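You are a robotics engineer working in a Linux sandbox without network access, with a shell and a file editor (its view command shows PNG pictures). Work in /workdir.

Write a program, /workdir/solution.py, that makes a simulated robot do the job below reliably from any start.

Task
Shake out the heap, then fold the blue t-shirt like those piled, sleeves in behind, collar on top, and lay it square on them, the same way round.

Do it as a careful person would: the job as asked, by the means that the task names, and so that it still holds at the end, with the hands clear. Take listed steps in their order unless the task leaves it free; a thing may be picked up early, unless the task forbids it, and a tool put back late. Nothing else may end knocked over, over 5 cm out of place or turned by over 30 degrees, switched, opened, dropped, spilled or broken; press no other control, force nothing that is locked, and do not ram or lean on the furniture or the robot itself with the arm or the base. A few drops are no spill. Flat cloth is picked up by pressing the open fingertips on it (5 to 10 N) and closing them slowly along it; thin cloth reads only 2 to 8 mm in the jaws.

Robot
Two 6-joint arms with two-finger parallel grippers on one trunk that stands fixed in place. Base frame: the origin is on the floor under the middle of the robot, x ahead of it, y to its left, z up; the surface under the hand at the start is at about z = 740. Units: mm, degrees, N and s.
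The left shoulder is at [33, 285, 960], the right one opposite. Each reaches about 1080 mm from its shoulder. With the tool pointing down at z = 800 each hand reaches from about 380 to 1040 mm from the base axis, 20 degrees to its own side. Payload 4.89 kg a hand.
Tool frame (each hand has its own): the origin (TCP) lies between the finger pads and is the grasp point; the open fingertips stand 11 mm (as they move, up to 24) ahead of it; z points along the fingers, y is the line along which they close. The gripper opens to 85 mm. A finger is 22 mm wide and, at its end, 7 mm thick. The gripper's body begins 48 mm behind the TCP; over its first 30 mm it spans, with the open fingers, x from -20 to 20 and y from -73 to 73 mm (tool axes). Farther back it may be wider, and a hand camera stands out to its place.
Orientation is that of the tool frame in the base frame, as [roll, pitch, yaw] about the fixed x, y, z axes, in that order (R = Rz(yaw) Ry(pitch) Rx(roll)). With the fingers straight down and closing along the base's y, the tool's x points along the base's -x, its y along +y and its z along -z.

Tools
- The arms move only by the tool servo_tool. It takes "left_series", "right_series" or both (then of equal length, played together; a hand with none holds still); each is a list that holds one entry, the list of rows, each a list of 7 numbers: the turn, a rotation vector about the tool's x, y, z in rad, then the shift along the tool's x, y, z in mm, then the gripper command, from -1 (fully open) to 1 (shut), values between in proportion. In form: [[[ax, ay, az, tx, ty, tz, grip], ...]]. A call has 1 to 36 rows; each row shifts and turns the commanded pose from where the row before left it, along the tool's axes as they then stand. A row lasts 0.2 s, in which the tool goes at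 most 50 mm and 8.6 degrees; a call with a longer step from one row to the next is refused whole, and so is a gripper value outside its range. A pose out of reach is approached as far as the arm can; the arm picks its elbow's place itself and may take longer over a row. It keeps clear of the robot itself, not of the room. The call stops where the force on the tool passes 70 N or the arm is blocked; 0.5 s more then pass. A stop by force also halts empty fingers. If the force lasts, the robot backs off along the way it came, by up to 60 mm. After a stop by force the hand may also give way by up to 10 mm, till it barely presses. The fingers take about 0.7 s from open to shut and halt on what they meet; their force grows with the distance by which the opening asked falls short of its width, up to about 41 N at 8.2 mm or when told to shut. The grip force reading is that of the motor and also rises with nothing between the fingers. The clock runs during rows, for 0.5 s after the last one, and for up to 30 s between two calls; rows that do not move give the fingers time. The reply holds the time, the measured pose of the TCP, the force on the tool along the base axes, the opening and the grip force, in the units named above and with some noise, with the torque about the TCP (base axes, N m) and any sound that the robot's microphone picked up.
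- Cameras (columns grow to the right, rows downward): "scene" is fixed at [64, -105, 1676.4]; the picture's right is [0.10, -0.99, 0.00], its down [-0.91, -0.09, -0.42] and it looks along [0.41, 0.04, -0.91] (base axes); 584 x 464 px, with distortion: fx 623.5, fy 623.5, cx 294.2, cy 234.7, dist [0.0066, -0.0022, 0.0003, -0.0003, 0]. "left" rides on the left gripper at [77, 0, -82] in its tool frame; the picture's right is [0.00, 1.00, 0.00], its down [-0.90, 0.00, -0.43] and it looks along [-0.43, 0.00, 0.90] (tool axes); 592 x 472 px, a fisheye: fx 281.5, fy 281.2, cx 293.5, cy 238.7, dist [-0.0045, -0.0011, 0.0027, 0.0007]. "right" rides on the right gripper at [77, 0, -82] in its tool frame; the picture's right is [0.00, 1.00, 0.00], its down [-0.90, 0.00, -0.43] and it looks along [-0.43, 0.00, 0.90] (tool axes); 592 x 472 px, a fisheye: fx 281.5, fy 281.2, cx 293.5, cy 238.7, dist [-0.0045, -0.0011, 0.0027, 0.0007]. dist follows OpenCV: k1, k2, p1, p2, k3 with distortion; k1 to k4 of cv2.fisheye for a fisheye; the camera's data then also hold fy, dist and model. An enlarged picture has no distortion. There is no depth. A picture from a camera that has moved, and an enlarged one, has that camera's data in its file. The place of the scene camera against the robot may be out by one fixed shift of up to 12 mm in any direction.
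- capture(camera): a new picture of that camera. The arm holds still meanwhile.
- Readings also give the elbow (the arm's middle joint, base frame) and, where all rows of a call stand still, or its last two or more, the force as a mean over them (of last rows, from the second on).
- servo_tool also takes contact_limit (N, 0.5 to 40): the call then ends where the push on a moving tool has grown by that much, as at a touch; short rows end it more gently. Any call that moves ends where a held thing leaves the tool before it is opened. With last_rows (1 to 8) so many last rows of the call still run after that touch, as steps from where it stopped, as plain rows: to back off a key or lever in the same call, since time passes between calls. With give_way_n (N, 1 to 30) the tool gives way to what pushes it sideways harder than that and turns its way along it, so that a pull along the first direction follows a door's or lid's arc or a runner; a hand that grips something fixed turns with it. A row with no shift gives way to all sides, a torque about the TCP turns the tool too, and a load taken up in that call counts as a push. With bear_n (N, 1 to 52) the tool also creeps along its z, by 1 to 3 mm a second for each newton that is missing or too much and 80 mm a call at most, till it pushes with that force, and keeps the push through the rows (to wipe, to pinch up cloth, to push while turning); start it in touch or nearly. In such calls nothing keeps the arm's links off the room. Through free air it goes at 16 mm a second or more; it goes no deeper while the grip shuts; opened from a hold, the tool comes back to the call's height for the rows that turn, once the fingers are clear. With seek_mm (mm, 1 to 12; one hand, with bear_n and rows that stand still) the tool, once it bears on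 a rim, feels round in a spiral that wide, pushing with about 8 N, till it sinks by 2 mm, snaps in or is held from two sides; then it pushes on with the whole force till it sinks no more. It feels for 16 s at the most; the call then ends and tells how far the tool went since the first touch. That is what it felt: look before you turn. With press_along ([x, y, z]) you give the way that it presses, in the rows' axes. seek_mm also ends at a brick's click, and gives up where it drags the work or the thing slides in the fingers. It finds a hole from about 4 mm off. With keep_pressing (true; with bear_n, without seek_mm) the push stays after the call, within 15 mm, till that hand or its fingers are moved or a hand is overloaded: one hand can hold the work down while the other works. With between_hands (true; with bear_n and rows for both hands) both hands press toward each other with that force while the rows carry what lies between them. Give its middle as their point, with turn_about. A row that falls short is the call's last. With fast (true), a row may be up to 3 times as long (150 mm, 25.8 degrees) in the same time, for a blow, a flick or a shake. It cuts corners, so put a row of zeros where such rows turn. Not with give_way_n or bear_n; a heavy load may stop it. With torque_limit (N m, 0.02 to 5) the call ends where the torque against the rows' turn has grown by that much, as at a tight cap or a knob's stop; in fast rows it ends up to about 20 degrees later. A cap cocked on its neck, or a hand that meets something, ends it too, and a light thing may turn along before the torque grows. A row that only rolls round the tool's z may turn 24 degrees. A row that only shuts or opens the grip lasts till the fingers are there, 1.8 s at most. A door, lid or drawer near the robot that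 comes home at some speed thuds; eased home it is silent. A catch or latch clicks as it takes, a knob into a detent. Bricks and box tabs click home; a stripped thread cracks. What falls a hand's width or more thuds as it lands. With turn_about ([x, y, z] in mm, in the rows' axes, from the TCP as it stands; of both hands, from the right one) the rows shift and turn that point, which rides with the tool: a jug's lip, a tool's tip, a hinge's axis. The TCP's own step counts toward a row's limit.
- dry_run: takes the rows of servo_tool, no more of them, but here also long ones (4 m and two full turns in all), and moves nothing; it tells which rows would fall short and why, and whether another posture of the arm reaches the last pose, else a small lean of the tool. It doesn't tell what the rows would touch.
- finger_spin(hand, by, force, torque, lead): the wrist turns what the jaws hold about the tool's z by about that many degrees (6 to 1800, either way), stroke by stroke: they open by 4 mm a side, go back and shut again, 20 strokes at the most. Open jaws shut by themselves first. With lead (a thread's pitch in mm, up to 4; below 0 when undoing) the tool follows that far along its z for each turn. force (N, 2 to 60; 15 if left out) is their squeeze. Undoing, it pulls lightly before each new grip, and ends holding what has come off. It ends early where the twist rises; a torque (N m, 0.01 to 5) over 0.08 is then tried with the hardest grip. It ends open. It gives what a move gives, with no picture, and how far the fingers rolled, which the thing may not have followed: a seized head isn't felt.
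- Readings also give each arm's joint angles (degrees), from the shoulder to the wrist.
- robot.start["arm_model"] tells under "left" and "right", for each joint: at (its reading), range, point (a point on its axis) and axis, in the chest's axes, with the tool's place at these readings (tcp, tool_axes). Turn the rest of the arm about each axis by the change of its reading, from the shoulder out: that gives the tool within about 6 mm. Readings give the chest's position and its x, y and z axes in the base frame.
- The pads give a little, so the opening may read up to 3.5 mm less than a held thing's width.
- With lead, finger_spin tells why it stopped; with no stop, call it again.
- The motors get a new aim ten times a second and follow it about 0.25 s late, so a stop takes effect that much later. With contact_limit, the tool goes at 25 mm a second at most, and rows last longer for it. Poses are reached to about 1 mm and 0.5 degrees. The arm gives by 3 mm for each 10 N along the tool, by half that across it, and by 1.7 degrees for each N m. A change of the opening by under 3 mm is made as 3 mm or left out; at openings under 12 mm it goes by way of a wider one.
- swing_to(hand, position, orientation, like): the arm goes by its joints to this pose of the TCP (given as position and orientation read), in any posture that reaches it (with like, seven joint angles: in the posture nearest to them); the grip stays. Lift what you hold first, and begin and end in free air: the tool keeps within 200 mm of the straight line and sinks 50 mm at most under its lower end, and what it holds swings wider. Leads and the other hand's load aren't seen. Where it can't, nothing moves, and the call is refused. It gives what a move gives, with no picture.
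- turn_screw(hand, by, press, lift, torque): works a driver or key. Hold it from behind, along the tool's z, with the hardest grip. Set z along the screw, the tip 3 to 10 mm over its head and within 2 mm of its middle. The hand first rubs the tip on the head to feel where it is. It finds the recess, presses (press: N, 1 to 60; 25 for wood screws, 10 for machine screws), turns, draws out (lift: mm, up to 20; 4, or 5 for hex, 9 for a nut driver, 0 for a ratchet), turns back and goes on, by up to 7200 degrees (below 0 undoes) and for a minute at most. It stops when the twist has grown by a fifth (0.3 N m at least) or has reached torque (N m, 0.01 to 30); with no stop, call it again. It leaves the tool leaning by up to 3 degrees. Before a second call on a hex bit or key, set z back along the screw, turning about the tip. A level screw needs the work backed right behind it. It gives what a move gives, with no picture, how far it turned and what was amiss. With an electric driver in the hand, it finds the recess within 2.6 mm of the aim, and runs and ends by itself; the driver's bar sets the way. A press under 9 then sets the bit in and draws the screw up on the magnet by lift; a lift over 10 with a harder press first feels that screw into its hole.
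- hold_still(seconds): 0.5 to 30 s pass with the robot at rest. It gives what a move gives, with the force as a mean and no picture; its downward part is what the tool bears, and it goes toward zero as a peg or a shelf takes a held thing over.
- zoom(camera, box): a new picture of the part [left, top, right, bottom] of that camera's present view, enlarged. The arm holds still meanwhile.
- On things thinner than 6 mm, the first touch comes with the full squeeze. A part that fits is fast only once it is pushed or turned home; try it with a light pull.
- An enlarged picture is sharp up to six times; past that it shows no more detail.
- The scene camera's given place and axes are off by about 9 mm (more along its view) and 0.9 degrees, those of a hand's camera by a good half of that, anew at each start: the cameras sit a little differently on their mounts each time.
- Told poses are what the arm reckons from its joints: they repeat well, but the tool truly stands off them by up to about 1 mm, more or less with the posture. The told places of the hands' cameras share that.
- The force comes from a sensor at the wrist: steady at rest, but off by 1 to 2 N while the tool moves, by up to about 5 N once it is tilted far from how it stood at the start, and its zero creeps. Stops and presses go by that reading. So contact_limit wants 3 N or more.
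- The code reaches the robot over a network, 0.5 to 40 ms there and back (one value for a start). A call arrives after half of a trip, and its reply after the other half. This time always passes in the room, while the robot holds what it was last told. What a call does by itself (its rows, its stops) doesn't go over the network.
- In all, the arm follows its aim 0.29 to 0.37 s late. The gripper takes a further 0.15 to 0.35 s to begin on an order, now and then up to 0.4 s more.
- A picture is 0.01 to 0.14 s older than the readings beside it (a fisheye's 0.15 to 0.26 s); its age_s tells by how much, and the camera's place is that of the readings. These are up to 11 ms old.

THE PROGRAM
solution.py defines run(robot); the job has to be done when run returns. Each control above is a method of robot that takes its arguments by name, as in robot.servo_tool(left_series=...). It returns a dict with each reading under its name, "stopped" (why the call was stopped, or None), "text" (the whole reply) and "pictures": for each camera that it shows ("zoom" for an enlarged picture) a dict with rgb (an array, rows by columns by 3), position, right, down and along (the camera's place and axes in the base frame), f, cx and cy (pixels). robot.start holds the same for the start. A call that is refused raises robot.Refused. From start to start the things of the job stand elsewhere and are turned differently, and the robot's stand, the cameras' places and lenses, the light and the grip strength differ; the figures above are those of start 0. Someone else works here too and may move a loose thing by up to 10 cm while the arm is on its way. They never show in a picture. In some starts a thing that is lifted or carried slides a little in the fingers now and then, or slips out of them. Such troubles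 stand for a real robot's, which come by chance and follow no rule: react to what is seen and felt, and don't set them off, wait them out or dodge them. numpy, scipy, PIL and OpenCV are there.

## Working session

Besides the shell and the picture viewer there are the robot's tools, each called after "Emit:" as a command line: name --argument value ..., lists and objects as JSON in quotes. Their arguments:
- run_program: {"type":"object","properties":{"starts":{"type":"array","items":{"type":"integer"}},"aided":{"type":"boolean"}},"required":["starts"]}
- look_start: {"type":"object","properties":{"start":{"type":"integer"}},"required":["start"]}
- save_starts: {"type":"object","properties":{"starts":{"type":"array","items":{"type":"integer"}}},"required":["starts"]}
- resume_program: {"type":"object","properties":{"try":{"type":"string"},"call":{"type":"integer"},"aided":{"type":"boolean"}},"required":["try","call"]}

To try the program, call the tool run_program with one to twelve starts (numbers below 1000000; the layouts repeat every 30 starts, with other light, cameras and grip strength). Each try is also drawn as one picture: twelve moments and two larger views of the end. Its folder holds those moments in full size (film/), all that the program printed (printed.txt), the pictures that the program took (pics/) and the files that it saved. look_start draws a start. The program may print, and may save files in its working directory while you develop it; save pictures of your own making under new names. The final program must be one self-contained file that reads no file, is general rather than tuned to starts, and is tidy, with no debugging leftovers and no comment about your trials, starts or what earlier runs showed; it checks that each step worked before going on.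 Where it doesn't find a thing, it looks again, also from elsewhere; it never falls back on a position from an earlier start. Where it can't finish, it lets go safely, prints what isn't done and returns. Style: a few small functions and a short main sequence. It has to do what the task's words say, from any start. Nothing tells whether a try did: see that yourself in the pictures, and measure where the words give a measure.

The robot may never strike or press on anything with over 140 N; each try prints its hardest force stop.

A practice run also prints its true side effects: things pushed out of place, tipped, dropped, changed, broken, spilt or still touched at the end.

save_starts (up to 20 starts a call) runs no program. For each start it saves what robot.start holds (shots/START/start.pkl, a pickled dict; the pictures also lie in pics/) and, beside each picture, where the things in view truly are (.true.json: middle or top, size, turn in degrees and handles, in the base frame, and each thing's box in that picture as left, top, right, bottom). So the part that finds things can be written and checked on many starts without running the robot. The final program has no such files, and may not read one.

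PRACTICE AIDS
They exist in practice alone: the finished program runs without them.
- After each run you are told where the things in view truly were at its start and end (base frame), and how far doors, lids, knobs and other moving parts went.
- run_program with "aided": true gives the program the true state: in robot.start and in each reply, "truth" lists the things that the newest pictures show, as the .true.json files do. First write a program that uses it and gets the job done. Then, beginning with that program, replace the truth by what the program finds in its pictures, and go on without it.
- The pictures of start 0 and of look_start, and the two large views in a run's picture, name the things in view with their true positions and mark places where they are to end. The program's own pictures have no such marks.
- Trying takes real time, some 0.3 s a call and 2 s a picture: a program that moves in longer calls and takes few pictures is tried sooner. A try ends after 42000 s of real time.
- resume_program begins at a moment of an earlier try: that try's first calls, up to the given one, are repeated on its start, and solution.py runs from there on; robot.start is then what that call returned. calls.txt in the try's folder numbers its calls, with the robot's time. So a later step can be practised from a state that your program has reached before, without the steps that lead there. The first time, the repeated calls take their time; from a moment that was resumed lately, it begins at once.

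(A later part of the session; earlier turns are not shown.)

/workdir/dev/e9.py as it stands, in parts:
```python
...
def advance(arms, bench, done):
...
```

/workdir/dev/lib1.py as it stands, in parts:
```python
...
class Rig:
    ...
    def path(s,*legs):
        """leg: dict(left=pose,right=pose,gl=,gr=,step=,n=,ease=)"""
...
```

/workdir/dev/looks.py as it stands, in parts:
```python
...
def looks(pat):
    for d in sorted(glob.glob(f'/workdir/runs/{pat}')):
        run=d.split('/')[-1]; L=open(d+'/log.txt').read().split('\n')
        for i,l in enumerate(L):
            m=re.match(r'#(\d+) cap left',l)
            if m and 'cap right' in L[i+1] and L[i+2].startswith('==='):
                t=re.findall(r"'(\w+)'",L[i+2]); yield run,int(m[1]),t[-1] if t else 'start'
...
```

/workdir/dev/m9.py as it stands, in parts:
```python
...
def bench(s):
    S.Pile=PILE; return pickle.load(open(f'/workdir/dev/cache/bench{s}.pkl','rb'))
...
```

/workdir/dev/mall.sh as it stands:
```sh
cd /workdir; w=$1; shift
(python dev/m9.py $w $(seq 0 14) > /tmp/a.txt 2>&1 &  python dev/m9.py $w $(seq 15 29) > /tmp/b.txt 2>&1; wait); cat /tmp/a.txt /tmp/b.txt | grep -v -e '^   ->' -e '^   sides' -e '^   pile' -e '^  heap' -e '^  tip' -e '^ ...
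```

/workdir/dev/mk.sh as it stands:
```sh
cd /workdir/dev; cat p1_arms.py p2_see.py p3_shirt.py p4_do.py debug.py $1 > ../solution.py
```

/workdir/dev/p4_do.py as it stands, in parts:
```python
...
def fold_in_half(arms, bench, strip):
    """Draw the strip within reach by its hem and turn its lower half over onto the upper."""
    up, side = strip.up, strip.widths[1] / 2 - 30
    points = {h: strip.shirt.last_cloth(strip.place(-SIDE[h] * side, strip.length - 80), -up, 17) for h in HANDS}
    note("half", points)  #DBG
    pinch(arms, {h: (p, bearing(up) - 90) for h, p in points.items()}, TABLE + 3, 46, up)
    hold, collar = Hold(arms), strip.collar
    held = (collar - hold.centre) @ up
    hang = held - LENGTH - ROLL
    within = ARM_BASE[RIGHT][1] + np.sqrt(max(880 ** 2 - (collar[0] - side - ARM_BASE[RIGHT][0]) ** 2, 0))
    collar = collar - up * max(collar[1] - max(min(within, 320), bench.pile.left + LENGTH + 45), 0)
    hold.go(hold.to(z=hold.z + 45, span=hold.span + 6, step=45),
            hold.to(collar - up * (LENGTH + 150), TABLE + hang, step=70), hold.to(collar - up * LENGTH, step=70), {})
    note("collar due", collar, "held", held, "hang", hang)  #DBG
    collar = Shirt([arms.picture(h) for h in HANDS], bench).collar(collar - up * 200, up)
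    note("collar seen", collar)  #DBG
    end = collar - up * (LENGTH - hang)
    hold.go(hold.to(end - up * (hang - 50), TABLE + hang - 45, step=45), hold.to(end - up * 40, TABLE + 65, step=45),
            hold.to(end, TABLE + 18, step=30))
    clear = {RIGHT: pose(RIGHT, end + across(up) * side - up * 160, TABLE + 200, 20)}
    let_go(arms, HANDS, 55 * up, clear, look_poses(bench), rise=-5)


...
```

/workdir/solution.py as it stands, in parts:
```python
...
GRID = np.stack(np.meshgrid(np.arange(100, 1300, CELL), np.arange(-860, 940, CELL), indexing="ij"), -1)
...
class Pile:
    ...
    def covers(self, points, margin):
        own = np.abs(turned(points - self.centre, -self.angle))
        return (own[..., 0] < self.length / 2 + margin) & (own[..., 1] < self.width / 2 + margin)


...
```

```bash
cd /workdir; sed -i 's/- up \* 160, TABLE + 200, 20)/- up * 190, TABLE + 200, 20)/' dev/p4_do.py; sh dev/mk.sh e9.py; mkdir -p /tmp/w; cat > dev/t8.py <<'E'
# decisions of the mirrored code on mirrored old looks
import sys,os,time,re; sys.path[:0]=['/workdir','/workdir/dev']; os.chdir('/tmp/w')
import solution as S, numpy as np, looks as L
S.note=lambda *a: V and print('      ',*[round(float(x),2) if isinstance(x,(float,np.floating)) else x for x in a])
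V=len(sys.argv)>2
def stub(name):
    def f(arms,bench,*a,**k):
        print('   ->',name,[ {h:np.round(p) for h,p in x.items()} if isinstance(x,dict) else (np.round(x,1) if isinstance(x,np.ndarray) else type(x).__name__) for x in a])
    return f
for n in 'shake_heap shake_by_tip spread_by_ends spread_by_side fold_far_side fold_in_half lay_on_pile'.split(): setattr(S,n,stub(n))
S.snap=lambda *a,**k:None
plan=S.plan; cur={}
def mplan(pics,z):
    b=plan(pics,z); B=cur.get('b')
    if B is None: return b
    b[B.pile.covers(S.GRID,22)]=S.WOOD
    b[(S.GRID[...,1]>B.left-12)&~(b>0.3)]=S.WOOD
    y0=(B.pile.left+35+B.left)/2; ys=S.GRID[0,:,1]
    j=np.clip(np.round((2*y0-ys-ys[0])/2).astype(int),0,len(ys)-1)
    return b[:,j]
S.plan=mplan
class A:
    def __init__(s,run,n): s.p={'left':L.pic(run,n)['pic'],'right':L.pic(run,n+1)['pic']}
    def picture(s,h): return s.p[h]
    def go(s,*a): pass
for run,n,last in L.looks(sys.argv[1]):
    log=open(f'/workdir/runs/{run}/log.txt').read()
    done=eval(re.search(rf'#{n+1} cap right.*\n=== look (\[.*?\])',log)[1]); fin=eval(re.search(r'finished (\[.*?\])',log)[1])
    print(run,n,last,'   old:',fin[len(done):][:1])
    cur['b']=None; B=L.bench(run); cur['b']=B
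    try: print('   =',S.advance(A(run,n),B,done))
    except S.Trouble as e: print('  TROUBLE',e)
E
time python dev/t8.py '017*' 2>&1 | paste -sd' ' | sed 's/ 017_/\n017_/g; s/  */ /g; s/array//g' | cut -c1-220
```

```text
017_start33 5 start old: ['heap'] -> shake_heap ['Shirt'] = heap
017_start33 11 heap old: ['tip'] -> shake_by_tip ['Shirt', ([ 0.5, -0.9], dtype=float32)] = tip
017_start33 19 tip old: ['ends'] -> spread_by_ends ['Shirt', {'left': ([-1., 1.], dtype=float32), 'right': ([ 1., -1.], dtype=float32)}] = ends
017_start33 33 ends old: ['side'] -> spread_by_side [{'left': ([700., 550.]), 'right': ([448., 46.])}] = side
017_start33 43 side old: ['tip'] -> spread_by_ends ['Shirt', {'left': ([0., 1.]), 'right': ([-0., -1.])}] = ends
017_start33 51 tip old: ['ends'] -> spread_by_ends ['Shirt', {'left': ([-1., 1.], dtype=float32), 'right': ([ 1., -1.], dtype=float32)}] = ends
017_start33 62 ends old: ['tip'] -> spread_by_ends ['Shirt', {'left': ([-0., 1.]), 'right': ([ 0., -1.])}] = ends
017_start33 70 tip old: ['ends'] -> spread_by_ends ['Shirt', {'left': ([-1., 1.], dtype=float32), 'right': ([ 1., -1.], dtype=float32)}] = ends
017_start33 84 ends old: ['tip'] -> spread_by_ends ['Shirt', {'left': ([-0., 1.]), 'right': ([ 0., -1.])}] = ends
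017_start39 5 start old: ['heap'] -> shake_heap ['Shirt'] = heap
017_start39 11 heap old: ['tip'] -> shake_by_tip ['Shirt', ([ 0.6, -0.8], dtype=float32)] = tip
017_start39 19 tip old: ['ends'] -> spread_by_ends ['Shirt', {'left': ([-1., 1.], dtype=float32), 'right': ([ 1., -1.], dtype=float32)}] = ends
017_start39 33 ends old: ['side'] -> spread_by_side [{'left': ([548., 421.]), 'right': ([956., 6.])}, 'int'] = side
017_start39 42 side old: ['side'] -> spread_by_side [{'left': ([649., 644.]), 'right': ([742., 62.])}, 'int'] = side
017_start39 52 side old: ['side'] -> spread_by_side [{'left': ([646., 676.]), 'right': ([701., 83.])}, 'int', ([-1. , -0.1])] = side
017_start39 62 side old: ['near side'] -> spread_by_side [{'left': ([642., 661.]), 'right': ([696., 54.])}, 'int', ([-1. , -0.1])] = near side
017_start39 71 side old: ['side'] -> fold_far_side ['Flank', ([[335.2, 632.7], [358. , 32.7]])] = far side
017_start39 81 side old: ['near side'] -> spread_by_side [{'left': ([629., 668.]), 'right': ([726., 80.])}, 'int', ([-1. , -0.2])] = near side
017_start39 90 side old: ['side'] -> fold_far_side ['Flank', ([[339.8, 638.6], [356.6, 38.3]])] = far side
017_start42 5 start old: ['heap'] -> shake_heap ['Shirt'] = heap
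017_start42 11 heap old: ['tip'] -> shake_by_tip ['Shirt', ([ 0.4, -0.9], dtype=float32)] = tip
017_start42 19 tip old: ['ends'] -> spread_by_ends ['Shirt', {'left': ([-1., 1.], dtype=float32), 'right': ([ 1., -1.], dtype=float32)}] = ends
017_start42 32 ends old: ['tip'] -> spread_by_ends ['Shirt', {'left': ([-0., 1.]), 'right': ([ 0., -1.])}] = ends
017_start42 41 tip old: ['ends'] -> spread_by_ends ['Shirt', {'left': ([-1., 1.], dtype=float32), 'right': ([ 1., -1.], dtype=float32)}] = ends
017_start42 53 ends old: ['tip'] -> spread_by_ends ['Shirt', {'left': ([-0., 1.]), 'right': ([ 0., -1.])}] = ends
017_start42 61 tip old: ['ends'] -> spread_by_ends ['Shirt', {'left': ([-1., 1.], dtype=float32), 'right': ([ 1., -1.], dtype=float32)}] = ends
017_start42 73 ends old: ['tip'] -> spread_by_ends ['Shirt', {'left': ([-0., 1.]), 'right': ([ 0., -1.])}] = ends
017_start42 81 tip old: ['ends'] -> spread_by_ends ['Shirt', {'left': ([-1., 1.], dtype=float32), 'right': ([ 1., -1.], dtype=float32)}] = ends
017_start42 93 ends old: ['tip'] -> spread_by_ends ['Shirt', {'left': ([-0., 1.]), 'right': ([ 0., -1.])}] = ends
017_start49 5 start old: ['heap'] -> shake_heap ['Shirt'] = heap
017_start49 11 heap old: ['tip'] -> shake_by_tip ['Shirt', ([ 0.5, -0.9], dtype=float32)] = tip
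017_start49 19 tip old: ['ends'] -> spread_by_ends ['Shirt', {'left': ([-1., 1.], dtype=float32), 'right': ([ 1., -1.], dtype=float32)}] = ends
017_start49 31 ends old: ['side'] -> spread_by_side [{'left': ([464., 254.]), 'right': ([ 886., -136.])}, 'int'] = side
017_start49 40 side old: ['near side'] -> spread_by_side [{'left': ([628., 502.]), 'right': ([659., -96.])}, 'int', ([-1. , -0.1])] = near side
017_start49 50 side old: ['far side'] -> fold_far_side ['Flank', ([[ 317. , 494.5], [ 329.6, -105.8]])] = far side
017_start49 57 side old: ['half'] -> fold_in_half ['Strip'] = half
017_start49 70 half old: ['pile'] -> lay_on_pile ['Strip'] = pile
017_start54 5 start old: ['heap'] -> shake_heap ['Shirt'] = heap
017_start54 11 heap old: ['tip'] -> shake_by_tip ['Shirt', ([ 0.5, -0.9], dtype=float32)] = tip
017_start54 19 tip old: ['ends'] -> spread_by_ends ['Shirt', {'left': ([-1., 1.], dtype=float32), 'right': ([ 1., -1.], dtype=float32)}] = ends
017_start54 32 ends old: ['trouble'] -> spread_by_side [{'left': ([377., 170.]), 'right': ([ 800., -198.])}, 'int'] = side
017_start54 43 trouble old: ['side'] -> spread_by_side [{'left': ([674., 330.]), 'right': ([ 614., -212.])}, 'int'] = side
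017_start54 53 side old: ['side'] -> spread_by_side [{'left': ([582., 440.]), 'right': ([ 689., -132.])}, 'int', ([-1. , -0.2])] = side
017_start54 63 side old: ['side'] -> spread_by_ends ['Shirt', {'left': ([0., 1.]), 'right': ([-0., -1.])}] = ends
017_start54 73 side old: ['side'] -> spread_by_side [{'left': ([584., 456.]), 'right': ([ 691., -122.])}, 'int', ([-1. , -0.2])] = side
017_start54 83 side old: ['tip'] -> shake_by_tip ['Shirt', ([ 0.6, -0.8], dtype=float32)] = tip
017_start54 91 tip old: ['ends'] -> spread_by_ends ['Shirt', {'left': ([-1., 1.], dtype=float32), 'right': ([ 1., -1.], dtype=float32)}] = ends
017_start56 5 start old: ['heap'] -> shake_heap ['Shirt'] = heap
017_start56 11 heap old: ['tip'] -> shake_by_tip ['Shirt', ([ 0.4, -0.9], dtype=float32)] = tip
017_start56 19 tip old: ['ends'] -> spread_by_ends ['Shirt', {'left': ([-1., 1.], dtype=float32), 'right': ([ 1., -1.], dtype=float32)}] = ends
017_start56 30 ends old: ['tip'] -> spread_by_ends ['Shirt', {'left': ([-0., 1.]), 'right': ([ 0., -1.])}] = ends
017_start56 38 tip old: ['ends'] -> spread_by_ends ['Shirt', {'left': ([-0., 1.], dtype=float32), 'right': ([ 0., -1.], dtype=float32)}] = ends
017_start56 52 ends old: ['side'] -> spread_by_side [{'left': ([370., 147.]), 'right': ([ 796., -284.])}, 'int'] = side
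017_start56 61 side old: ['near side'] -> spread_by_side [{'left': ([626., 395.]), 'right': ([ 683., -189.])}, 'int', ([-1. , -0.1])] = near side
017_start56 71 side old: ['far side'] -> fold_far_side ['Flank', ([[ 316.9, 371.3], [ 327.8, -228.8]])] = far side
017_start56 78 side old: ['half'] -> fold_in_half ['Strip'] = half
017_start56 88 half old: ['trouble'] -> lay_on_pile ['Strip'] = pile
017_start56 105 trouble old: ['trouble'] TROUBLE the shirt is not in view
017_start56 110 trouble old: ['trouble'] TROUBLE the shirt is not in view
real	0m21.924s
user	0m22.230s
sys	0m0.861s
```

```bash
cd /workdir; sh dev/mk.sh e9.py; sh dev/mall.sh hf; python -c "import solution"
```

```text
(no output)
```

Emit:
run_program --starts '[49,56,42,39,33,34]' --aided true

```text
start 49: the program ran to its end; ended at 263 s after 129 calls; force stops 0; side effects: none; picture: runs/018_start49/film.png
truly, at the start (base frame, mm): blue works t-shirt middle [534.0, -61.0, 786.0], its own corners (two of the hem, then the upper outer ends) [[632.0, -102.0, 742.0], [601.0, -85.0, 741.0], [630.0, -20.0, 770.0], [629.0, -34.0, 744.0]], the middle of its top edge [475.0, -40.0, 819.0], 12% lying open; folded blue t-shirt middle [655.0, -354.0, 777.0], turned -99.0 degrees; folded blue t-shirt middle [671.0, -354.0, 757.0], turned -102.0 degrees; shirt board middle [652.0, -350.0, 744.0], turned -100.0 degrees
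truly, at the end (base frame, mm): blue works t-shirt middle [654.0, -312.0, 799.0], its own corners (two of the hem, then the upper outer ends) [[833.0, -317.0, 808.0], [769.0, -422.0, 798.0], [681.0, -306.0, 798.0], [751.0, -299.0, 802.0]], the middle of its top edge [779.0, -215.0, 769.0], 29% lying open; folded blue t-shirt middle [655.0, -354.0, 777.0], turned -99.0 degrees; folded blue t-shirt middle [671.0, -354.0, 757.0], turned -102.0 degrees; shirt board middle [652.0, -350.0, 744.0], turned -100.0 degrees
['heap', 'tip', 'ends', 'ends', 'ends', 'tip', 'ends', 'side', 'near side', 'far side', 'half', 'pile']

start 56: the program ran to its end; ended at 214 s after 101 calls; force stops 1, the hardest at 70 N; side effects: none; picture: runs/018_start56/film.png
truly, at the start (base frame, mm): blue works t-shirt middle [356.0, -78.0, 786.0], its own corners (two of the hem, then the upper outer ends) [[429.0, -156.0, 742.0], [407.0, -127.0, 741.0], [461.0, -80.0, 770.0], [454.0, -93.0, 744.0]], the middle of its top edge [311.0, -35.0, 819.0], 12% lying open; folded blue t-shirt middle [430.0, -522.0, 777.0], turned -93.0 degrees; folded blue t-shirt middle [447.0, -523.0, 757.0], turned -96.0 degrees; shirt board middle [426.0, -518.0, 744.0], turned -94.0 degrees
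truly, at the end (base frame, mm): blue works t-shirt middle [592.0, 85.0, 756.0], its own corners (two of the hem, then the upper outer ends) [[479.0, -13.0, 743.0], [378.0, -271.0, 743.0], [669.0, 114.0, 741.0], [616.0, 277.0, 741.0]], the middle of its top edge [705.0, 251.0, 742.0], 36% lying open
['heap', 'tip', 'ends', 'ends', 'trouble', 'side', 'side', 'side', 'side', 'tip']

start 42: the program ran to its end; ended at 257 s after 114 calls; force stops 0; side effects: none; picture: runs/018_start42/film.png
truly, at the start (base frame, mm): blue works t-shirt middle [628.0, 112.0, 786.0], its own corners (two of the hem, then the upper outer ends) [[734.0, 109.0, 742.0], [698.0, 114.0, 741.0], [703.0, 185.0, 770.0], [707.0, 171.0, 744.0]], the middle of its top edge [565.0, 110.0, 819.0], 13% lying open; folded blue t-shirt middle [719.0, -312.0, 777.0], turned -96.0 degrees; folded blue t-shirt middle [735.0, -315.0, 757.0], turned -98.0 degrees; shirt board middle [715.0, -307.0, 744.0], turned -97.0 degrees
truly, at the end (base frame, mm): blue works t-shirt middle [584.0, 300.0, 744.0], its own corners (two of the hem, then the upper outer ends) [[497.0, -43.0, 746.0], [759.0, -56.0, 742.0], [893.0, 462.0, 741.0], [608.0, 484.0, 751.0]], the middle of its top edge [539.0, 599.0, 742.0], 75% lying open
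['heap', 'tip', 'ends', 'side', 'side', 'side', 'side', 'tip', 'ends', 'side', 'near side', 'side']

start 39: the program ran to its end; ended at 224 s after 102 calls; force stops 0; side effects: none; picture: runs/018_start39/film.png
truly, at the start (base frame, mm): blue works t-shirt middle [538.0, 156.0, 786.0], its own corners (two of the hem, then the upper outer ends) [[614.0, 81.0, 742.0], [591.0, 109.0, 741.0], [643.0, 157.0, 770.0], [637.0, 144.0, 744.0]], the middle of its top edge [492.0, 198.0, 819.0], 12% lying open; folded blue t-shirt middle [652.0, -205.0, 777.0], turned -88.0 degrees; folded blue t-shirt middle [669.0, -199.0, 757.0], turned -91.0 degrees; shirt board middle [648.0, -201.0, 744.0], turned -89.0 degrees
truly, at the end (base frame, mm): blue works t-shirt middle [749.0, 358.0, 746.0], its own corners (two of the hem, then the upper outer ends) [[615.0, 248.0, 750.0], [925.0, -22.0, 749.0], [442.0, 229.0, 743.0], [953.0, 712.0, 750.0]], the middle of its top edge [601.0, 575.0, 742.0], 64% lying open; folded blue t-shirt middle [652.0, -205.0, 777.0], turned -88.0 degrees
['heap', 'tip', 'ends', 'side', 'side', 'side', 'side', 'tip', 'ends', 'ends']

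start 33: the program ran to its end; ended at 222 s after 110 calls; force stops 0; side effects: none; picture: runs/018_start33/film.png
truly, at the start (base frame, mm): blue works t-shirt middle [466.0, 52.0, 786.0], its own corners (two of the hem, then the upper outer ends) [[569.0, 27.0, 742.0], [535.0, 39.0, 741.0], [555.0, 107.0, 770.0], [556.0, 93.0, 744.0]], the middle of its top edge [404.0, 64.0, 819.0], 13% lying open; folded blue t-shirt middle [622.0, -337.0, 777.0], turned -103.0 degrees; folded blue t-shirt middle [637.0, -332.0, 757.0], turned -106.0 degrees; shirt board middle [618.0, -332.0, 744.0], turned -105.0 degrees
truly, at the end (base frame, mm): blue works t-shirt middle [508.0, 257.0, 745.0], its own corners (two of the hem, then the upper outer ends) [[416.0, -100.0, 747.0], [688.0, -89.0, 742.0], [799.0, 431.0, 743.0], [516.0, 436.0, 747.0]], the middle of its top edge [453.0, 561.0, 742.0], 75% lying open
['heap', 'tip', 'ends', 'ends', 'side', 'near side', 'side', 'side', 'side', 'near side', 'side']

start 34: the program ran to its end; ended at 216 s after 104 calls; force stops 0; side effects: none; picture: runs/018_start34/film.png
truly, at the start (base frame, mm): blue works t-shirt middle [722.0, 132.0, 786.0], its own corners (two of the hem, then the upper outer ends) [[810.0, 72.0, 742.0], [783.0, 95.0, 741.0], [825.0, 152.0, 770.0], [822.0, 139.0, 744.0]], the middle of its top edge [669.0, 165.0, 819.0], 12% lying open; folded blue t-shirt middle [753.0, -200.0, 777.0], turned -81.0 degrees; folded blue t-shirt middle [766.0, -184.0, 757.0], turned -83.0 degrees; shirt board middle [748.0, -197.0, 744.0], turned -82.0 degrees
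truly, at the end (base frame, mm): blue works t-shirt middle [794.0, 392.0, 746.0], its own corners (two of the hem, then the upper outer ends) [[656.0, 310.0, 749.0], [924.0, 1.0, 742.0], [479.0, 288.0, 731.0], [1022.0, 738.0, 747.0]], the middle of its top edge [659.0, 619.0, 742.0], 66% lying open
['heap', 'tip', 'ends', 'side', 'side', 'side', 'side', 'tip', 'ends', 'ends']
```

```bash
cd /workdir; for s in 49 56 42 39 33 34; do echo "##### $s"; grep -v -e '^#[0-9]* rows' -e '^press' -e '^stretch' -e 'cap left' -e 'cap scene' runs/018_start$s/log.txt | cut -c1-210 | sed "s/=== look \[.*'\([a-z ]*\)'\]/=== \1/; s/array//g"; done | head -330; cat dev/st.py
```

```text
##### 49
#3 cap right [[632, -102, 742], [601, -85, 741], [630, -20, 770], [629, -34, 744]] [475.0, -40.0, 819.0] 0.12
284.0 990.0 572.0 [ 642.2 -353.4] -10.03 -184.46
#6 cap right [[632, -102, 742], [601, -85, 741], [630, -20, 770], [629, -34, 744]] [475.0, -40.0, 819.0] 0.12
=== look [] extent 275.95 47.06 area 48372
#12 cap right [[605, 224, 741], [627, 31, 743], [593, 124, 747], [829, 458, 741]] [745.0, 365.0, 760.0] 0.23
=== heap extent 561.06 61.7 area 79548
flank -1 score -0.24 share 0.72 [666.3 -18.3] 227.67 corner 0.21 False letters 0.0
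flank 1 score -0.92 share 0.56 [702.  394.5] 132.05 corner 0.0 False letters 0.0
tip [626.  46.] -114.33
#20 cap right [[660, 161, 750], [389, -121, 756], [684, 311, 754], [923, 428, 747]] [789.0, 375.0, 744.0] 0.43
=== tip extent 775.41 43.12 area 147660
flank -1 score -0.58 share 0.47 [783.7 155.7] 334.84 corner 0.0 False letters 0.0
flank 1 score -0.59 share 0.51 [590.7 -50.8] 299.55 corner 0.0 False letters 0.0
ends {'left': ([900., 428.]), 'right': ([ 400., -108.])}
#31 cap right [[594, 101, 742], [889, -151, 749], [395, 83, 748], [884, 568, 763]] [557.0, 426.0, 742.0] 0.62
=== ends extent 732.54 87.81 area 220064
flank 1 score 0.74 share 0.81 [547.9 451.8] 133.87 corner 0.71 False letters 0.0
flank -1 score 0.4 share 0.49 [558.4 496.7] 100.4 corner 0.5 False letters 0.0
ends {'left': ([618., 478.]), 'right': ([ 888., -140.])}
#45 cap right [[499, 10, 742], [883, -144, 744], [524, 282, 745], [646, 555, 743]] [817.0, 528.0, 756.0] 0.57
=== ends extent 747.91 110.18 area 202324
flank 1 score 0.51 share 0.65 [576.5 -46.7] 261.4 corner 0.75 False letters 0.0
flank -1 score 0.44 share 0.4 [817.1 -80.7] 275.73 corner 1.0 False letters 0.0
ends {'left': ([636., 540.]), 'right': ([ 884., -126.])}
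#57 cap right [[538, 97, 742], [884, -143, 757], [654, 332, 771], [884, 556, 743]] [660.0, 473.0, 745.0] 0.41
=== ends extent 727.8 114.17 area 143712
flank -1 score 0.03 share 0.47 [850.  -78.1] 267.76 corner 1.0 False letters 0.0
flank 1 score -0.11 share 0.35 [961.7 522.9] 67.45 corner 1.0 False letters 0.0
tip [ 894. -128.] -64.91
#65 cap right [[664, 90, 753], [365, -115, 756], [602, 258, 741], [791, 405, 741]] [836.0, 405.0, 749.0] 0.36
=== tip extent 763.36 41.92 area 125972
flank -1 score -0.27 share 0.09 [629.8 591.4] 77.31 corner 0.17 False letters 0.0
flank 1 score -0.77 share 0.42 [655.2 410.3] 123.2 corner 0.0 False letters 0.0
ends {'left': ([900., 384.]), 'right': ([ 380., -102.])}
#75 cap right [[487, 43, 742], [875, -143, 747], [533, 283, 747], [653, 581, 733]] [831.0, 520.0, 747.0] 0.57
=== ends extent 767.19 108.86 area 202092
flank 1 score 0.52 share 0.65 [984.1 512.9] 54.49 corner 1.0 False letters 0.0
flank -1 score 0.44 share 0.33 [821.8 -81.8] 271.7 corner 1.0 False letters 0.0
side {'left': ([812., 556.]), 'right': ([502.,  52.])} 0
#84 cap right [[335, -136, 742], [784, -119, 755], [868, 398, 741], [422, 409, 741]] [526.0, 532.0, 742.0] 0.89
=== side extent 781.06 46.87 area 315976
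flank -1 score 0.91 share 1.0 [535.9 549.8] 94.43 corner 1.0 True letters 2624.0
flank 1 score 0.74 share 0.91 [537.7 551.1] 93.66 corner 1.0 True letters 2624.0
side {'left': ([681.6, 507.9]), 'right': ([ 697. , -101.3])} 0
#93 cap right [[701, -142, 742], [407, -120, 756], [524, 414, 747], [826, 398, 741]] [478.0, 533.0, 742.0] 0.78
=== near side extent 762.35 118.18 area 275912
flank -1 score 0.96 share 1.0 [489.5 551.7] 90.11 corner 1.0 True letters 0.0
flank 1 score 0.45 share 0.37 [337.6 -87. ] 239.8 corner 1.0 True letters 0.0
crease [150.2 169.6] 2.14
far side {'left': ([821.9, 366.3]), 'right': ([ 690., -128.])}
#100 cap right [[495, -131, 758], [406, -120, 756], [525, 412, 745], [403, 409, 753]] [480.0, 532.0, 742.0] 0.53
=== far side extent 725.55 70.52 area 189600
strip [475.5 554. ] 88.55 len 687.45 w [283.4 279.9] bulge 3.87 skew 5.18 letters 0
half {'left': ([ 568.3, -124. ]), 'right': ([ 348.7, -112.5])}
collar due [469.6 320.1] held 649.45 hang 281.45
#106 cap right [[509, -26, 1037], [405, -39, 1038], [524, 207, 745], [403, 205, 753]] [481.0, 328.0, 742.0] 0.33
collar seen [470.3 348.5]
#110 cap right [[535, 302, 747], [412, 306, 746], [524, 211, 745], [403, 210, 749]] [480.0, 331.0, 742.0] 0.28
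=== half extent 431.04 128.78 area 103996
strip [467.6 355. ] 89.09 len 366.48 w [293.  305.9] bulge 5.2 skew 1.01 letters 0
#112 cap right [[535, 302, 747], [412, 306, 746], [524, 211, 745], [403, 210, 749]] [480.0, 331.0, 742.0] 0.28
pile [ 645.5 -359.1] -9.76 350.6 278.18 pins {'left': ([591.2, 297. ]), 'right': ([342.2, 301. ])} hem 56.96 bite 76.0
snap over pile
snap landed
#121 cap right [[743, -292, 820], [729, -423, 829], [657, -316, 802], [644, -388, 792]] [722.0, -365.0, 838.0] 0.23
sweep 81.0 -4
snap end
#124 cap right [[833, -317, 808], [769, -422, 798], [681, -306, 798], [751, -299, 802]] [779.0, -215.0, 769.0] 0.29
snap turned
#127 cap right [[833, -317, 808], [769, -422, 798], [681, -306, 798], [751, -299, 802]] [779.0, -215.0, 769.0] 0.29
snap turned
#129 cap right [[833, -317, 808], [769, -422, 798], [681, -306, 798], [751, -299, 802]] [779.0, -215.0, 769.0] 0.29
finished ['heap', 'tip', 'ends', 'ends', 'ends', 'tip', 'ends', 'side', 'near side', 'far side', 'half', 'pile'] 8432.61
##### 56
#3 cap right [[429, -156, 742], [407, -127, 741], [461, -80, 770], [454, -93, 744]] [311.0, -35.0, 819.0] 0.12
194.0 896.0 460.0 [ 426.9 -516.9] -4.28 -359.4
#6 cap right [[429, -156, 742], [407, -127, 741], [461, -80, 770], [454, -93, 744]] [311.0, -35.0, 819.0] 0.12
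=== look [] extent 316.81 24.62 area 48932
#12 cap right [[662, 5, 742], [560, -93, 741], [569, 94, 741], [729, 197, 781]] [755.0, 240.0, 742.0] 0.26
=== heap extent 558.33 65.0 area 89984
flank -1 score -0.71 share 0.3 [538.5 552.4] 86.52 corner 0.38 False letters 0.0
flank 1 score -0.71 share 0.6 [658.  -61.7] 314.13 corner 0.0 False letters 0.0
tip [568. -92.] -111.31
#20 cap right [[430, -67, 742], [381, -291, 745], [614, 125, 741], [612, 307, 741]] [714.0, 261.0, 742.0] 0.37
=== tip extent 737.79 60.79 area 129196
flank 1 score 0.03 share 0.49 [887.6 303. ] 58.0 corner 0.5 False letters 384.0
flank -1 score -0.94 share 0.28 [679.2 105. ] 355.37 corner 0.0 False letters 0.0
ends {'left': ([720., 330.]), 'right': ([ 380., -286.])}
#33 cap right [[484, -82, 756], [798, -298, 752], [386, 38, 744], [672, 439, 749]] [587.0, 352.0, 742.0] 0.57
=== ends extent 765.25 101.46 area 203012
flank 1 score 0.54 share 0.74 [447.4 236.2] 144.05 corner 0.58 False letters 0.0
flank -1 score 0.46 share 0.58 [514.7 350. ] 98.03 corner 0.54 False letters 0.0
ends {'left': ([660., 428.]), 'right': ([ 806., -290.])}
#45 cap right [[500, -59, 758], [792, -303, 757], [311, -80, 741], [787, 438, 741]] [445.0, 274.0, 742.0] 0.66
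=== ends extent 760.04 90.6 area 232904
flank 1 score 0.92 share 1.0 [427.7 288.8] 136.56 corner 0.62 False letters 0.0
flank -1 score 0.32 share 0.37 [ 333.4 -165.1] 200.61 corner 0.0 False letters 0.0
side {'left': ([363.4, 129.3]), 'right': ([ 800., -296.])} 54
TROUBLE stopped in row 10 (left hand): the force on the tool passed its limit at 70 N (the readings are from after the stop); the commanded pose is now the measured one
snap trouble
#54 cap right [[501, -55, 760], [780, -302, 754], [304, -45, 745], [778, 433, 742]] [437.0, 273.0, 742.0] 0.65
=== trouble extent 756.32 91.67 area 227276
flank 1 score 0.81 share 0.86 [421.7 288. ] 136.84 corner 0.62 False letters 0.0
flank -1 score 0.48 share 0.6 [479.2 372.4] 97.51 corner 0.58 False letters 0.0
side {'left': ([369.2, 117.9]), 'right': ([ 786., -296.])} 54
#65 cap right [[685, -297, 742], [282, -265, 752], [447, 235, 743], [840, 222, 744]] [498.0, 367.0, 742.0] 0.83
=== side extent 763.81 43.94 area 294452
flank -1 score 0.98 share 1.0 [494.6 392.5] 90.01 corner 1.0 True letters 0.0
flank 1 score 0.71 share 0.86 [502.3 392.9] 92.67 corner 1.0 True letters 0.0
side {'left': ([636.7, 341.6]), 'right': ([ 599.1, -269.3])} 0
#75 cap right [[402, -259, 747], [690, -260, 742], [809, 255, 741], [533, 263, 752]] [459.0, 395.0, 742.0] 0.76
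=== side extent 756.64 119.28 area 267308
flank -1 score 0.95 share 1.0 [458.2 417. ] 91.46 corner 1.0 True letters 72.0
flank 1 score 0.55 share 0.67 [608.9 404.3] 81.18 corner 1.0 False letters 72.0
side {'left': ([601.6, 363.6]), 'right': ([ 604.2, -245. ])} 0
#84 cap right [[673, -282, 742], [405, -271, 747], [532, 260, 747], [728, 235, 741]] [468.0, 384.0, 742.0] 0.74
=== side extent 752.6 118.4 area 262048
flank -1 score 0.91 share 1.0 [461.5 403.3] 91.42 corner 1.0 True letters 0.0
flank 1 score 0.47 share 0.42 [719.3 325.7] 56.3 corner 0.08 False letters 12.0
side {'left': ([604.9, 349.9]), 'right': ([ 593.9, -263.2])} 0
#93 cap right [[412, -289, 747], [686, -269, 742], [787, 235, 741], [522, 246, 745]] [445.0, 371.0, 742.0] 0.74
=== side extent 740.72 117.67 area 262500
flank -1 score 0.92 share 1.0 [443.4 391.5] 94.45 corner 1.0 True letters 348.0
flank 1 score 0.49 share 0.47 [717.5 328. ] 58.8 corner 0.08 False letters 364.0
tip [ 696. -258.] -61.14
snap timeout
#101 cap right [[479, -13, 743], [378, -271, 743], [669, 114, 741], [616, 277, 741]] [705.0, 251.0, 742.0] 0.36
finished ['heap', 'tip', 'ends', 'ends', 'trouble', 'side', 'side', 'side', 'side', 'tip'] 7088.94
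##### 42
#3 cap right [[734, 109, 742], [698, 114, 741], [703, 185, 770], [707, 171, 744]] [565.0, 110.0, 819.0] 0.13
380.0 1088.0 666.0 [ 703.3 -313.1] -6.11 -155.08
#6 cap right [[734, 109, 742], [698, 114, 741], [703, 185, 770], [707, 171, 744]] [565.0, 110.0, 819.0] 0.13
=== look [] extent 279.03 159.88 area 44032
#12 cap right [[676, 289, 741], [676, 87, 746], [689, 193, 745], [870, 545, 741]] [821.0, 417.0, 765.0] 0.24
=== heap extent 585.0 62.73 area 86032
flank -1 score -0.79 share 0.53 [633.6 157. ] 177.27 corner 0.0 False letters 0.0
flank 1 score -0.89 share 0.42 [786.3 124.7] 311.76 corner 0.0 False letters 0.0
tip [686. 102.] -116.32
#20 cap right [[600, 136, 742], [430, -91, 744], [634, 303, 741], [860, 552, 754]] [778.0, 401.0, 742.0] 0.4
=== tip extent 796.99 54.4 area 142376
flank 1 score 0.33 share 0.67 [920.7 559.9] 67.61 corner 0.5 False letters 0.0
flank -1 score -0.67 share 0.44 [799.  243.4] 341.74 corner 0.0 False letters 0.0
ends {'left': ([864., 542.]), 'right': ([432., -78.])}
#30 cap right [[671, 187, 742], [967, -106, 742], [475, 151, 749], [981, 647, 755]] [632.0, 493.0, 742.0] 0.65
=== ends extent 780.83 87.36 area 237448
flank 1 score 0.88 share 0.98 [616.9 513.6] 134.36 corner 0.62 False letters 0.0
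flank -1 score 0.46 share 0.58 [687.4 590.1] 93.51 corner 0.54 False letters 0.0
side {'left': ([542.4, 360.9]), 'right': ([ 960., -100.])} 54
#39 cap right [[854, -43, 754], [416, -69, 742], [585, 446, 749], [972, 476, 753]] [611.0, 601.0, 742.0] 0.84
=== side extent 806.5 43.19 area 306572
flank -1 score 0.99 share 1.0 [614.7 625.1] 92.57 corner 1.0 True letters 0.0
flank 1 score 0.43 share 0.35 [488.3 -25.2] 244.46 corner 1.0 True letters 0.0
side {'left': ([759.1, 575.5]), 'right': ([763.2, -31.1])} 0
#49 cap right [[483, -52, 757], [774, -63, 751], [894, 476, 745], [612, 475, 750]] [533.0, 599.0, 742.0] 0.76
=== side extent 756.27 118.6 area 274544
flank -1 score 0.93 share 1.0 [542.  617.5] 92.68 corner 1.0 True letters 20.0
flank 1 score 0.5 share 0.6 [540.7 -82.8] 266.48 corner 0.5 False letters 0.0
side {'left': ([686.5, 569.2]), 'right': ([678.5, -45.7])} 0
#58 cap right [[777, -64, 742], [505, -59, 758], [601, 475, 751], [894, 471, 743]] [542.0, 591.0, 742.0] 0.76
=== side extent 758.11 120.08 area 277716
flank -1 score 0.98 share 1.0 [542.7 617.4] 91.67 corner 1.0 True letters 0.0
flank 1 score 0.56 share 0.7 [525.5 -96.9] 265.46 corner 0.5 False letters 0.0
side {'left': ([686.1, 569.5]), 'right': ([684.2, -59.1])} 0
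#67 cap right [[509, -75, 751], [779, -62, 742], [891, 464, 743], [604, 463, 750]] [532.0, 584.0, 742.0] 0.76
=== side extent 749.95 49.0 area 275504
flank -1 score 0.97 share 1.0 [538.1 606.6] 93.58 corner 1.0 True letters 376.0
flank 1 score 0.54 share 0.67 [565.7 -97.8] 270.44 corner 0.5 False letters 0.0
tip [418. -80.] -118.98
#75 cap right [[514, -74, 745], [595, 250, 764], [898, 471, 743], [671, 424, 761]] [804.0, 423.0, 744.0] 0.34
=== tip extent 750.58 48.02 area 118856
flank -1 score -0.75 share 0.63 [783.  257.6] 337.71 corner 0.0 False letters 0.0
flank 1 score -0.87 share 0.28 [655.1 310.7] 110.28 corner 0.0 False letters 0.0
ends {'left': ([902., 458.]), 'right': ([426., -72.])}
#86 cap right [[1000, -28, 750], [705, 163, 742], [986, 641, 754], [469, 159, 741]] [643.0, 492.0, 742.0] 0.69
=== ends extent 752.38 88.17 area 241312
flank 1 score 0.84 share 0.88 [620.3 503.4] 133.18 corner 0.71 False letters 2700.0
flank -1 score 0.51 share 0.6 [984.2 371.1] 5.57 corner 0.33 False letters 1172.0
side {'left': ([546. , 348.7]), 'right': ([954., -82.])} 54
#95 cap right [[475, -54, 759], [806, -93, 742], [982, 412, 748], [566, 434, 742]] [634.0, 570.0, 742.0] 0.84
=== side extent 771.84 40.38 area 303416
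flank -1 score 0.92 share 1.0 [638.8 595.9] 85.94 corner 1.0 True letters 2780.0
flank 1 score 0.55 share 0.67 [ 561.5 -103.3] 261.18 corner 0.5 False letters 0.0
side {'left': ([776.8, 534. ]), 'right': ([711.1, -73.5])} 0
#105 cap right [[779, -68, 742], [502, -70, 748], [607, 472, 750], [893, 470, 741]] [539.0, 588.0, 742.0] 0.77
=== near side extent 759.42 120.55 area 277952
flank -1 score 0.95 share 1.0 [538.8 612.2] 92.48 corner 1.0 True letters 0.0
flank 1 score 0.55 share 0.67 [546.5 -98.9] 268.49 corner 0.5 False letters 0.0
side {'left': ([683. , 565.4]), 'right': ([687.4, -61.6])} 0
snap timeout
#114 cap right [[497, -43, 746], [759, -56, 742], [893, 462, 741], [608, 484, 751]] [539.0, 599.0, 742.0] 0.75
finished ['heap', 'tip', 'ends', 'side', 'side', 'side', 'side', 'tip', 'ends', 'side', 'near side', 'side'] 7992.64
##### 39
#3 cap right [[614, 81, 742], [591, 109, 741], [643, 157, 770], [637, 144, 744]] [492.0, 198.0, 819.0] 0.12
338.0 1052.0 714.0 [ 637.6 -209.6] 1.63 -67.05
#6 cap right [[614, 81, 742], [591, 109, 741], [643, 157, 770], [637, 144, 744]] [492.0, 198.0, 819.0] 0.12
=== look [] extent 280.41 126.3 area 47500
#12 cap right [[704, 372, 741], [589, 205, 742], [621, 341, 749], [901, 536, 741]] [786.0, 492.0, 746.0] 0.27
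=== heap extent 575.98 47.11 area 94056
flank -1 score -0.67 share 0.56 [931.9 425.8] 341.23 corner 0.0 False letters 36.0
flank 1 score -0.68 share 0.42 [609. 146.] 275.94 corner 0.0 False letters 0.0
tip [602. 206.] 45.23
#20 cap right [[509, 233, 742], [392, 2, 743], [586, 368, 752], [916, 549, 741]] [754.0, 517.0, 748.0] 0.4
=== tip extent 772.18 44.58 area 136752
flank 1 score 0.4 share 0.72 [954.  552.1] 56.29 corner 0.54 False letters 0.0
flank -1 score -0.11 share 0.16 [616.3 695.6] 82.17 corner 0.0 False letters 0.0
ends {'left': ([918., 528.]), 'right': ([396.,  10.])}
#33 cap right [[642, 243, 741], [951, -8, 745], [442, 205, 748], [939, 703, 748]] [593.0, 551.0, 742.0] 0.64
=== ends extent 725.6 46.01 area 220132
flank 1 score 0.76 share 0.86 [576.6 563.3] 136.19 corner 0.54 False letters 0.0
flank -1 score 0.45 share 0.58 [631.5 634.1] 95.15 corner 0.58 False letters 0.0
side {'left': ([506.9, 408.4]), 'right': ([936.,  -2.])} 54
#42 cap right [[781, 6, 742], [375, 17, 752], [542, 517, 744], [935, 523, 755]] [582.0, 663.0, 742.0] 0.84
=== side extent 775.74 40.71 area 292996
flank -1 score 0.95 share 1.0 [592.6 674.3] 88.47 corner 1.0 True letters 0.0
flank 1 score 0.58 share 0.72 [535.3 -11.8] 261.64 corner 0.5 False letters 0.0
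side {'left': ([733.1, 615.6]), 'right': ([693.8,  22.5])} 0
#51 cap right [[442, 10, 746], [736, 15, 743], [845, 545, 742], [565, 545, 755]] [490.0, 668.0, 742.0] 0.76
=== side extent 739.99 119.82 area 264104
flank -1 score 0.97 share 1.0 [496.3 681.4] 92.1 corner 1.0 True letters 264.0
flank 1 score 0.52 share 0.63 [492.1 -18.7] 267.25 corner 0.5 False letters 0.0
side {'left': ([640.1, 633.7]), 'right': ([646.3,  22.9])} 0
#60 cap right [[708, 6, 742], [456, 15, 747], [564, 549, 748], [848, 526, 744]] [507.0, 666.0, 742.0] 0.77
=== side extent 739.35 118.78 area 262276
flank -1 score 0.98 share 1.0 [508.2 678.3] 89.77 corner 1.0 True letters 0.0
flank 1 score 0.5 share 0.65 [487.9 -21.5] 266.96 corner 0.5 False letters 0.0
side {'left': ([650. , 625.7]), 'right': ([630.5,  14.1])} 0
#69 cap right [[437, 39, 746], [696, 18, 742], [841, 517, 741], [569, 549, 754]] [498.0, 671.0, 742.0] 0.74
=== side extent 735.42 117.89 area 259100
flank -1 score 0.95 share 1.0 [511.4 683.6] 88.8 corner 1.0 True letters 384.0
flank 1 score 0.48 share 0.47 [777.1 587.3] 48.93 corner 0.08 False letters 408.0
tip [706.  30.] -64.81
#77 cap right [[540, 301, 743], [393, 16, 742], [687, 444, 746], [755, 484, 741]] [855.0, 499.0, 748.0] 0.35
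=== tip extent 730.99 58.31 area 119728
flank 1 score -0.77 share 0.4 [689.4 218.2] 308.52 corner 0.0 False letters 0.0
flank -1 score -0.81 share 0.28 [522.3 312.5] 167.79 corner 0.0 False letters 284.0
ends {'left': ([784., 604.]), 'right': ([416.,  20.])}
#88 cap right [[565, 194, 748], [919, -26, 742], [578, 377, 743], [740, 696, 741]] [832.0, 664.0, 742.0] 0.57
=== ends extent 750.95 107.04 area 196500
flank 1 score 0.55 share 0.65 [1003.2  649.9] 60.76 corner 1.0 False letters 0.0
flank -1 score 0.45 share 0.35 [857.3  45.7] 266.4 corner 0.96 False letters 0.0
ends {'left': ([732., 666.]), 'right': ([930., -20.])}
snap timeout
#102 cap right [[615, 248, 750], [925, -22, 749], [442, 229, 743], [953, 712, 750]] [601.0, 575.0, 742.0] 0.64
finished ['heap', 'tip', 'ends', 'side', 'side', 'side', 'side', 'tip', 'ends', 'ends'] 7299.44
##### 33
#3 cap right [[569, 27, 742], [535, 39, 741], [555, 107, 770], [556, 93, 744]] [404.0, 64.0, 819.0] 0.13
242.0 948.0 566.0 [ 612.6 -330.1] -13.85 -154.81
#6 cap right [[569, 27, 742], [535, 39, 741], [555, 107, 770], [556, 93, 744]] [404.0, 64.0, 819.0] 0.13
=== look [] extent 280.01 152.34 area 45140
#12 cap right [[549, 256, 742], [589, 43, 745], [588, 142, 746], [765, 452, 741]] [704.0, 352.0, 771.0] 0.23
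=== heap extent 533.1 60.07 area 78448
flank -1 score -0.24 share 0.65 [642.8  -5.4] 227.36 corner 0.21 False letters 0.0
flank 1 score -0.89 share 0.07 [579.4 446.1] 153.46 corner 0.0 False letters 4.0
tip [596.  58.] -115.43
#20 cap right [[608, 192, 744], [385, -91, 744], [621, 298, 741], [884, 360, 741]] [752.0, 434.0, 744.0] 0.39
=== tip extent 757.22 50.47 area 130640
flank 1 score -0.65 share 0.42 [855.4 537. ] 98.89 corner 0.0 False letters 0.0
flank -1 score -0.73 share 0.28 [550.3 250. ] 167.13 corner 0.0 False letters 0.0
ends {'left': ([850., 478.]), 'right': ([392., -72.])}
#32 cap right [[470, 100, 742], [847, -114, 742], [406, 203, 752], [747, 539, 756]] [627.0, 503.0, 742.0] 0.53
=== ends extent 696.59 94.94 area 182908
flank 1 score 0.5 share 0.67 [610.3 513.5] 118.26 corner 0.5 False letters 0.0
flank -1 score 0.34 share 0.33 [669.1  -1.3] 263.21 corner 0.08 False letters 0.0
ends {'left': ([686., 536.]), 'right': ([828., -98.])}
#45 cap right [[455, -3, 742], [850, -118, 744], [490, 289, 750], [567, 538, 741]] [781.0, 524.0, 749.0] 0.56
=== ends extent 720.51 114.43 area 190240
flank 1 score 0.54 share 0.7 [505.2 -41. ] 261.2 corner 1.0 False letters 0.0
flank -1 score 0.45 share 0.44 [784.4 -63.6] 281.99 corner 0.88 False letters 0.0
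side {'left': ([730., 538.]), 'right': ([446.,  12.])} 0
#54 cap right [[338, -88, 742], [771, -46, 749], [863, 465, 749], [470, 440, 742]] [500.0, 580.0, 742.0] 0.85
=== side extent 776.47 44.27 area 298996
flank -1 score 0.71 share 0.67 [520.6 590. ] 94.07 corner 1.0 True letters 2556.0
flank 1 score 0.44 share 0.42 [456.6 -56.1] 254.35 corner 0.92 False letters 0.0
side {'left': ([666.7, 537.2]), 'right': ([684.3, -33.6])} 0
#65 cap right [[670, -118, 746], [411, -79, 753], [501, 450, 753], [825, 405, 749]] [488.0, 558.0, 742.0] 0.77
=== near side extent 751.44 117.59 area 267848
flank -1 score 0.93 share 0.93 [495.1 572.1] 85.84 corner 1.0 True letters 0.0
flank 1 score 0.51 share 0.44 [264.9 -43.5] 233.77 corner 1.0 True letters 0.0
crease [162.1 135.6] 2.2
side {'left': ([633.2, 513.9]), 'right': ([579.2, -89.9])} 0
#74 cap right [[397, -94, 751], [691, -97, 754], [817, 428, 748], [523, 437, 750]] [461.0, 564.0, 742.0] 0.77
=== side extent 739.8 113.59 area 265916
flank -1 score 0.8 share 0.84 [480.2 577.7] 88.83 corner 1.0 True letters 352.0
flank 1 score 0.56 share 0.51 [744.9 502.9] 57.26 corner 0.5 False letters 192.0
side {'left': ([621.2, 523.8]), 'right': ([592.4, -85.3])} 0
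#83 cap right [[688, -101, 742], [416, -67, 756], [511, 456, 752], [818, 424, 742]] [476.0, 569.0, 742.0] 0.77
=== side extent 747.33 118.62 area 268788
flank -1 score 0.95 share 1.0 [484.7 581.4] 88.26 corner 1.0 True letters 0.0
flank 1 score 0.55 share 0.49 [736.5 506.8] 56.24 corner 0.5 False letters 0.0
side {'left': ([625. , 525.1]), 'right': ([586.1, -79.9])} 0
#92 cap right [[419, -96, 753], [702, -92, 742], [810, 426, 744], [512, 441, 749]] [463.0, 562.0, 742.0] 0.77
=== side extent 739.22 114.62 area 269260
flank -1 score 0.84 share 0.86 [483.9 575.6] 89.29 corner 1.0 True letters 712.0
flank 1 score 0.56 share 0.51 [740.9 504.8] 57.52 corner 0.5 False letters 464.0
side {'left': ([625.2, 519.8]), 'right': ([606.1, -82. ])} 0
#101 cap right [[686, -111, 742], [425, -96, 746], [508, 441, 754], [802, 415, 741]] [475.0, 555.0, 742.0] 0.77
=== near side extent 738.77 119.34 area 267776
flank -1 score 0.97 share 1.0 [473.1 565.1] 90.05 corner 1.0 True letters 0.0
flank 1 score 0.48 share 0.44 [736.  484.1] 54.74 corner 0.5 False letters 8.0
crease [157.2 151.4] 2.28
side {'left': ([615.2, 509.3]), 'right': ([597.7, -97.9])} 0
snap timeout
#110 cap right [[416, -100, 747], [688, -89, 742], [799, 431, 743], [516, 436, 747]] [453.0, 561.0, 742.0] 0.75
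finished ['heap', 'tip', 'ends', 'ends', 'side', 'near side', 'side', 'side', 'side', 'near side', 'side'] 7406.83
##### 34
#3 cap right [[810, 72, 742], [783, 95, 741], [825, 152, 770], [822, 139, 744]] [669.0, 165.0, 819.0] 0.12
488.0 1192.0 738.0 [ 742.9 -211.8] 8.83 -48.19
#6 cap right [[810, 72, 742], [783, 95, 741], [825, 152, 770], [822, 139, 744]] [669.0, 165.0, 819.0] 0.12
=== look [] extent 266.27 108.84 area 43656
#12 cap right [[762, 369, 741], [658, 272, 742], [723, 283, 758], [930, 572, 741]] [814.0, 478.0, 749.0] 0.23
=== heap extent 496.81 52.85 area 79188
flank 1 score -0.36 share 0.26 [528.  353.8] 222.71 corner 0.12 False letters 0.0
flank -1 score -0.77 share 0.33 [926.8 591.1] 18.09 corner 0.0 False letters 0.0
tip [654. 288.] 39.02
#20 cap right [[731, 405, 769], [532, 14, 741], [708, 310, 741], [902, 644, 741]] [871.0, 480.0, 747.0] 0.29
=== tip extent 749.11 58.98 area 95060
flank 1 score -0.73 share 0.42 [932.3 475.1] 70.26 corner 0.58 False letters 0.0
flank -1 score -0.91 share 0.42 [594.9 297.6] 175.18 corner 0.0 False letters 0.0
ends {'left': ([906., 634.]), 'right': ([548.,  28.])}
#33 cap right [[634, 328, 746], [912, -22, 750], [527, 223, 747], [1029, 718, 748]] [680.0, 571.0, 742.0] 0.6
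=== ends extent 744.53 83.68 area 204104
flank 1 score 0.83 share 1.0 [649.2 582.7] 135.54 corner 0.54 False letters 0.0
flank -1 score 0.07 share 0.49 [519.7 288.7] 176.89 corner 0.0 False letters 0.0
side {'left': ([582.9, 423.7]), 'right': ([948., -10.])} 54
#44 cap right [[973, 21, 742], [538, 31, 767], [706, 526, 741], [1012, 517, 741]] [750.0, 678.0, 742.0] 0.84
=== side extent 753.3 124.07 area 292560
flank -1 score 0.86 share 1.0 [739.6 698. ] 92.62 corner 1.0 True letters 0.0
flank 1 score 0.71 share 0.88 [755.4 704.4] 93.94 corner 1.0 True letters 0.0
side {'left': ([884.1, 647.6]), 'right': ([890.7,  42.8])} 0
# all looks of tries as rows of top views: st.py res run_start[:from:to] ...
import sys,re; sys.path.insert(0,'/workdir/dev')
from show import *
from tv import topview
res=float(sys.argv[1]); rows=[]
for arg in sys.argv[2:]:
    run,*r=arg.split(':'); L=open(f'/workdir/runs/{run}/log.txt').read().split('\n')
    near,far,left=map(float,[l for l in L if re.match(r'\d',l)][0].split()[:3]); row=[]
    looks=[]
    for i,l in enumerate(L):
        m=re.match(r'#(\d+) cap left',l)
        if m and 'cap right' in L[i+1] and (L[i+2].startswith('===') or L[i-1].startswith('snap')):
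            t=re.findall(r"'(\w+)'",L[i+2]) if L[i+2].startswith('===') else [L[i-1][5:]]
            looks.append((int(m[1]),t[-1] if t else 'start'))
    for n,t in looks[slice(*map(int,r)) if r else slice(1,None)]:
        im=topview(run,[n,n+1],(int(far)-700,int(far)+20),(int(left)-880,int(left)+20),745,res)
        cv2.putText(im,f'{run[-2:]} {t}',(45,20),0,0.55,(0,0,255),2); row.append(im)
    rows.append(row)
n=max(map(len,rows)); n=min(n,int(1900/rows[0][0].shape[1])); ims=[]
for r in rows: ims+=r+[r[0]*0]*(-len(r)%n)
tile(ims,n)
```

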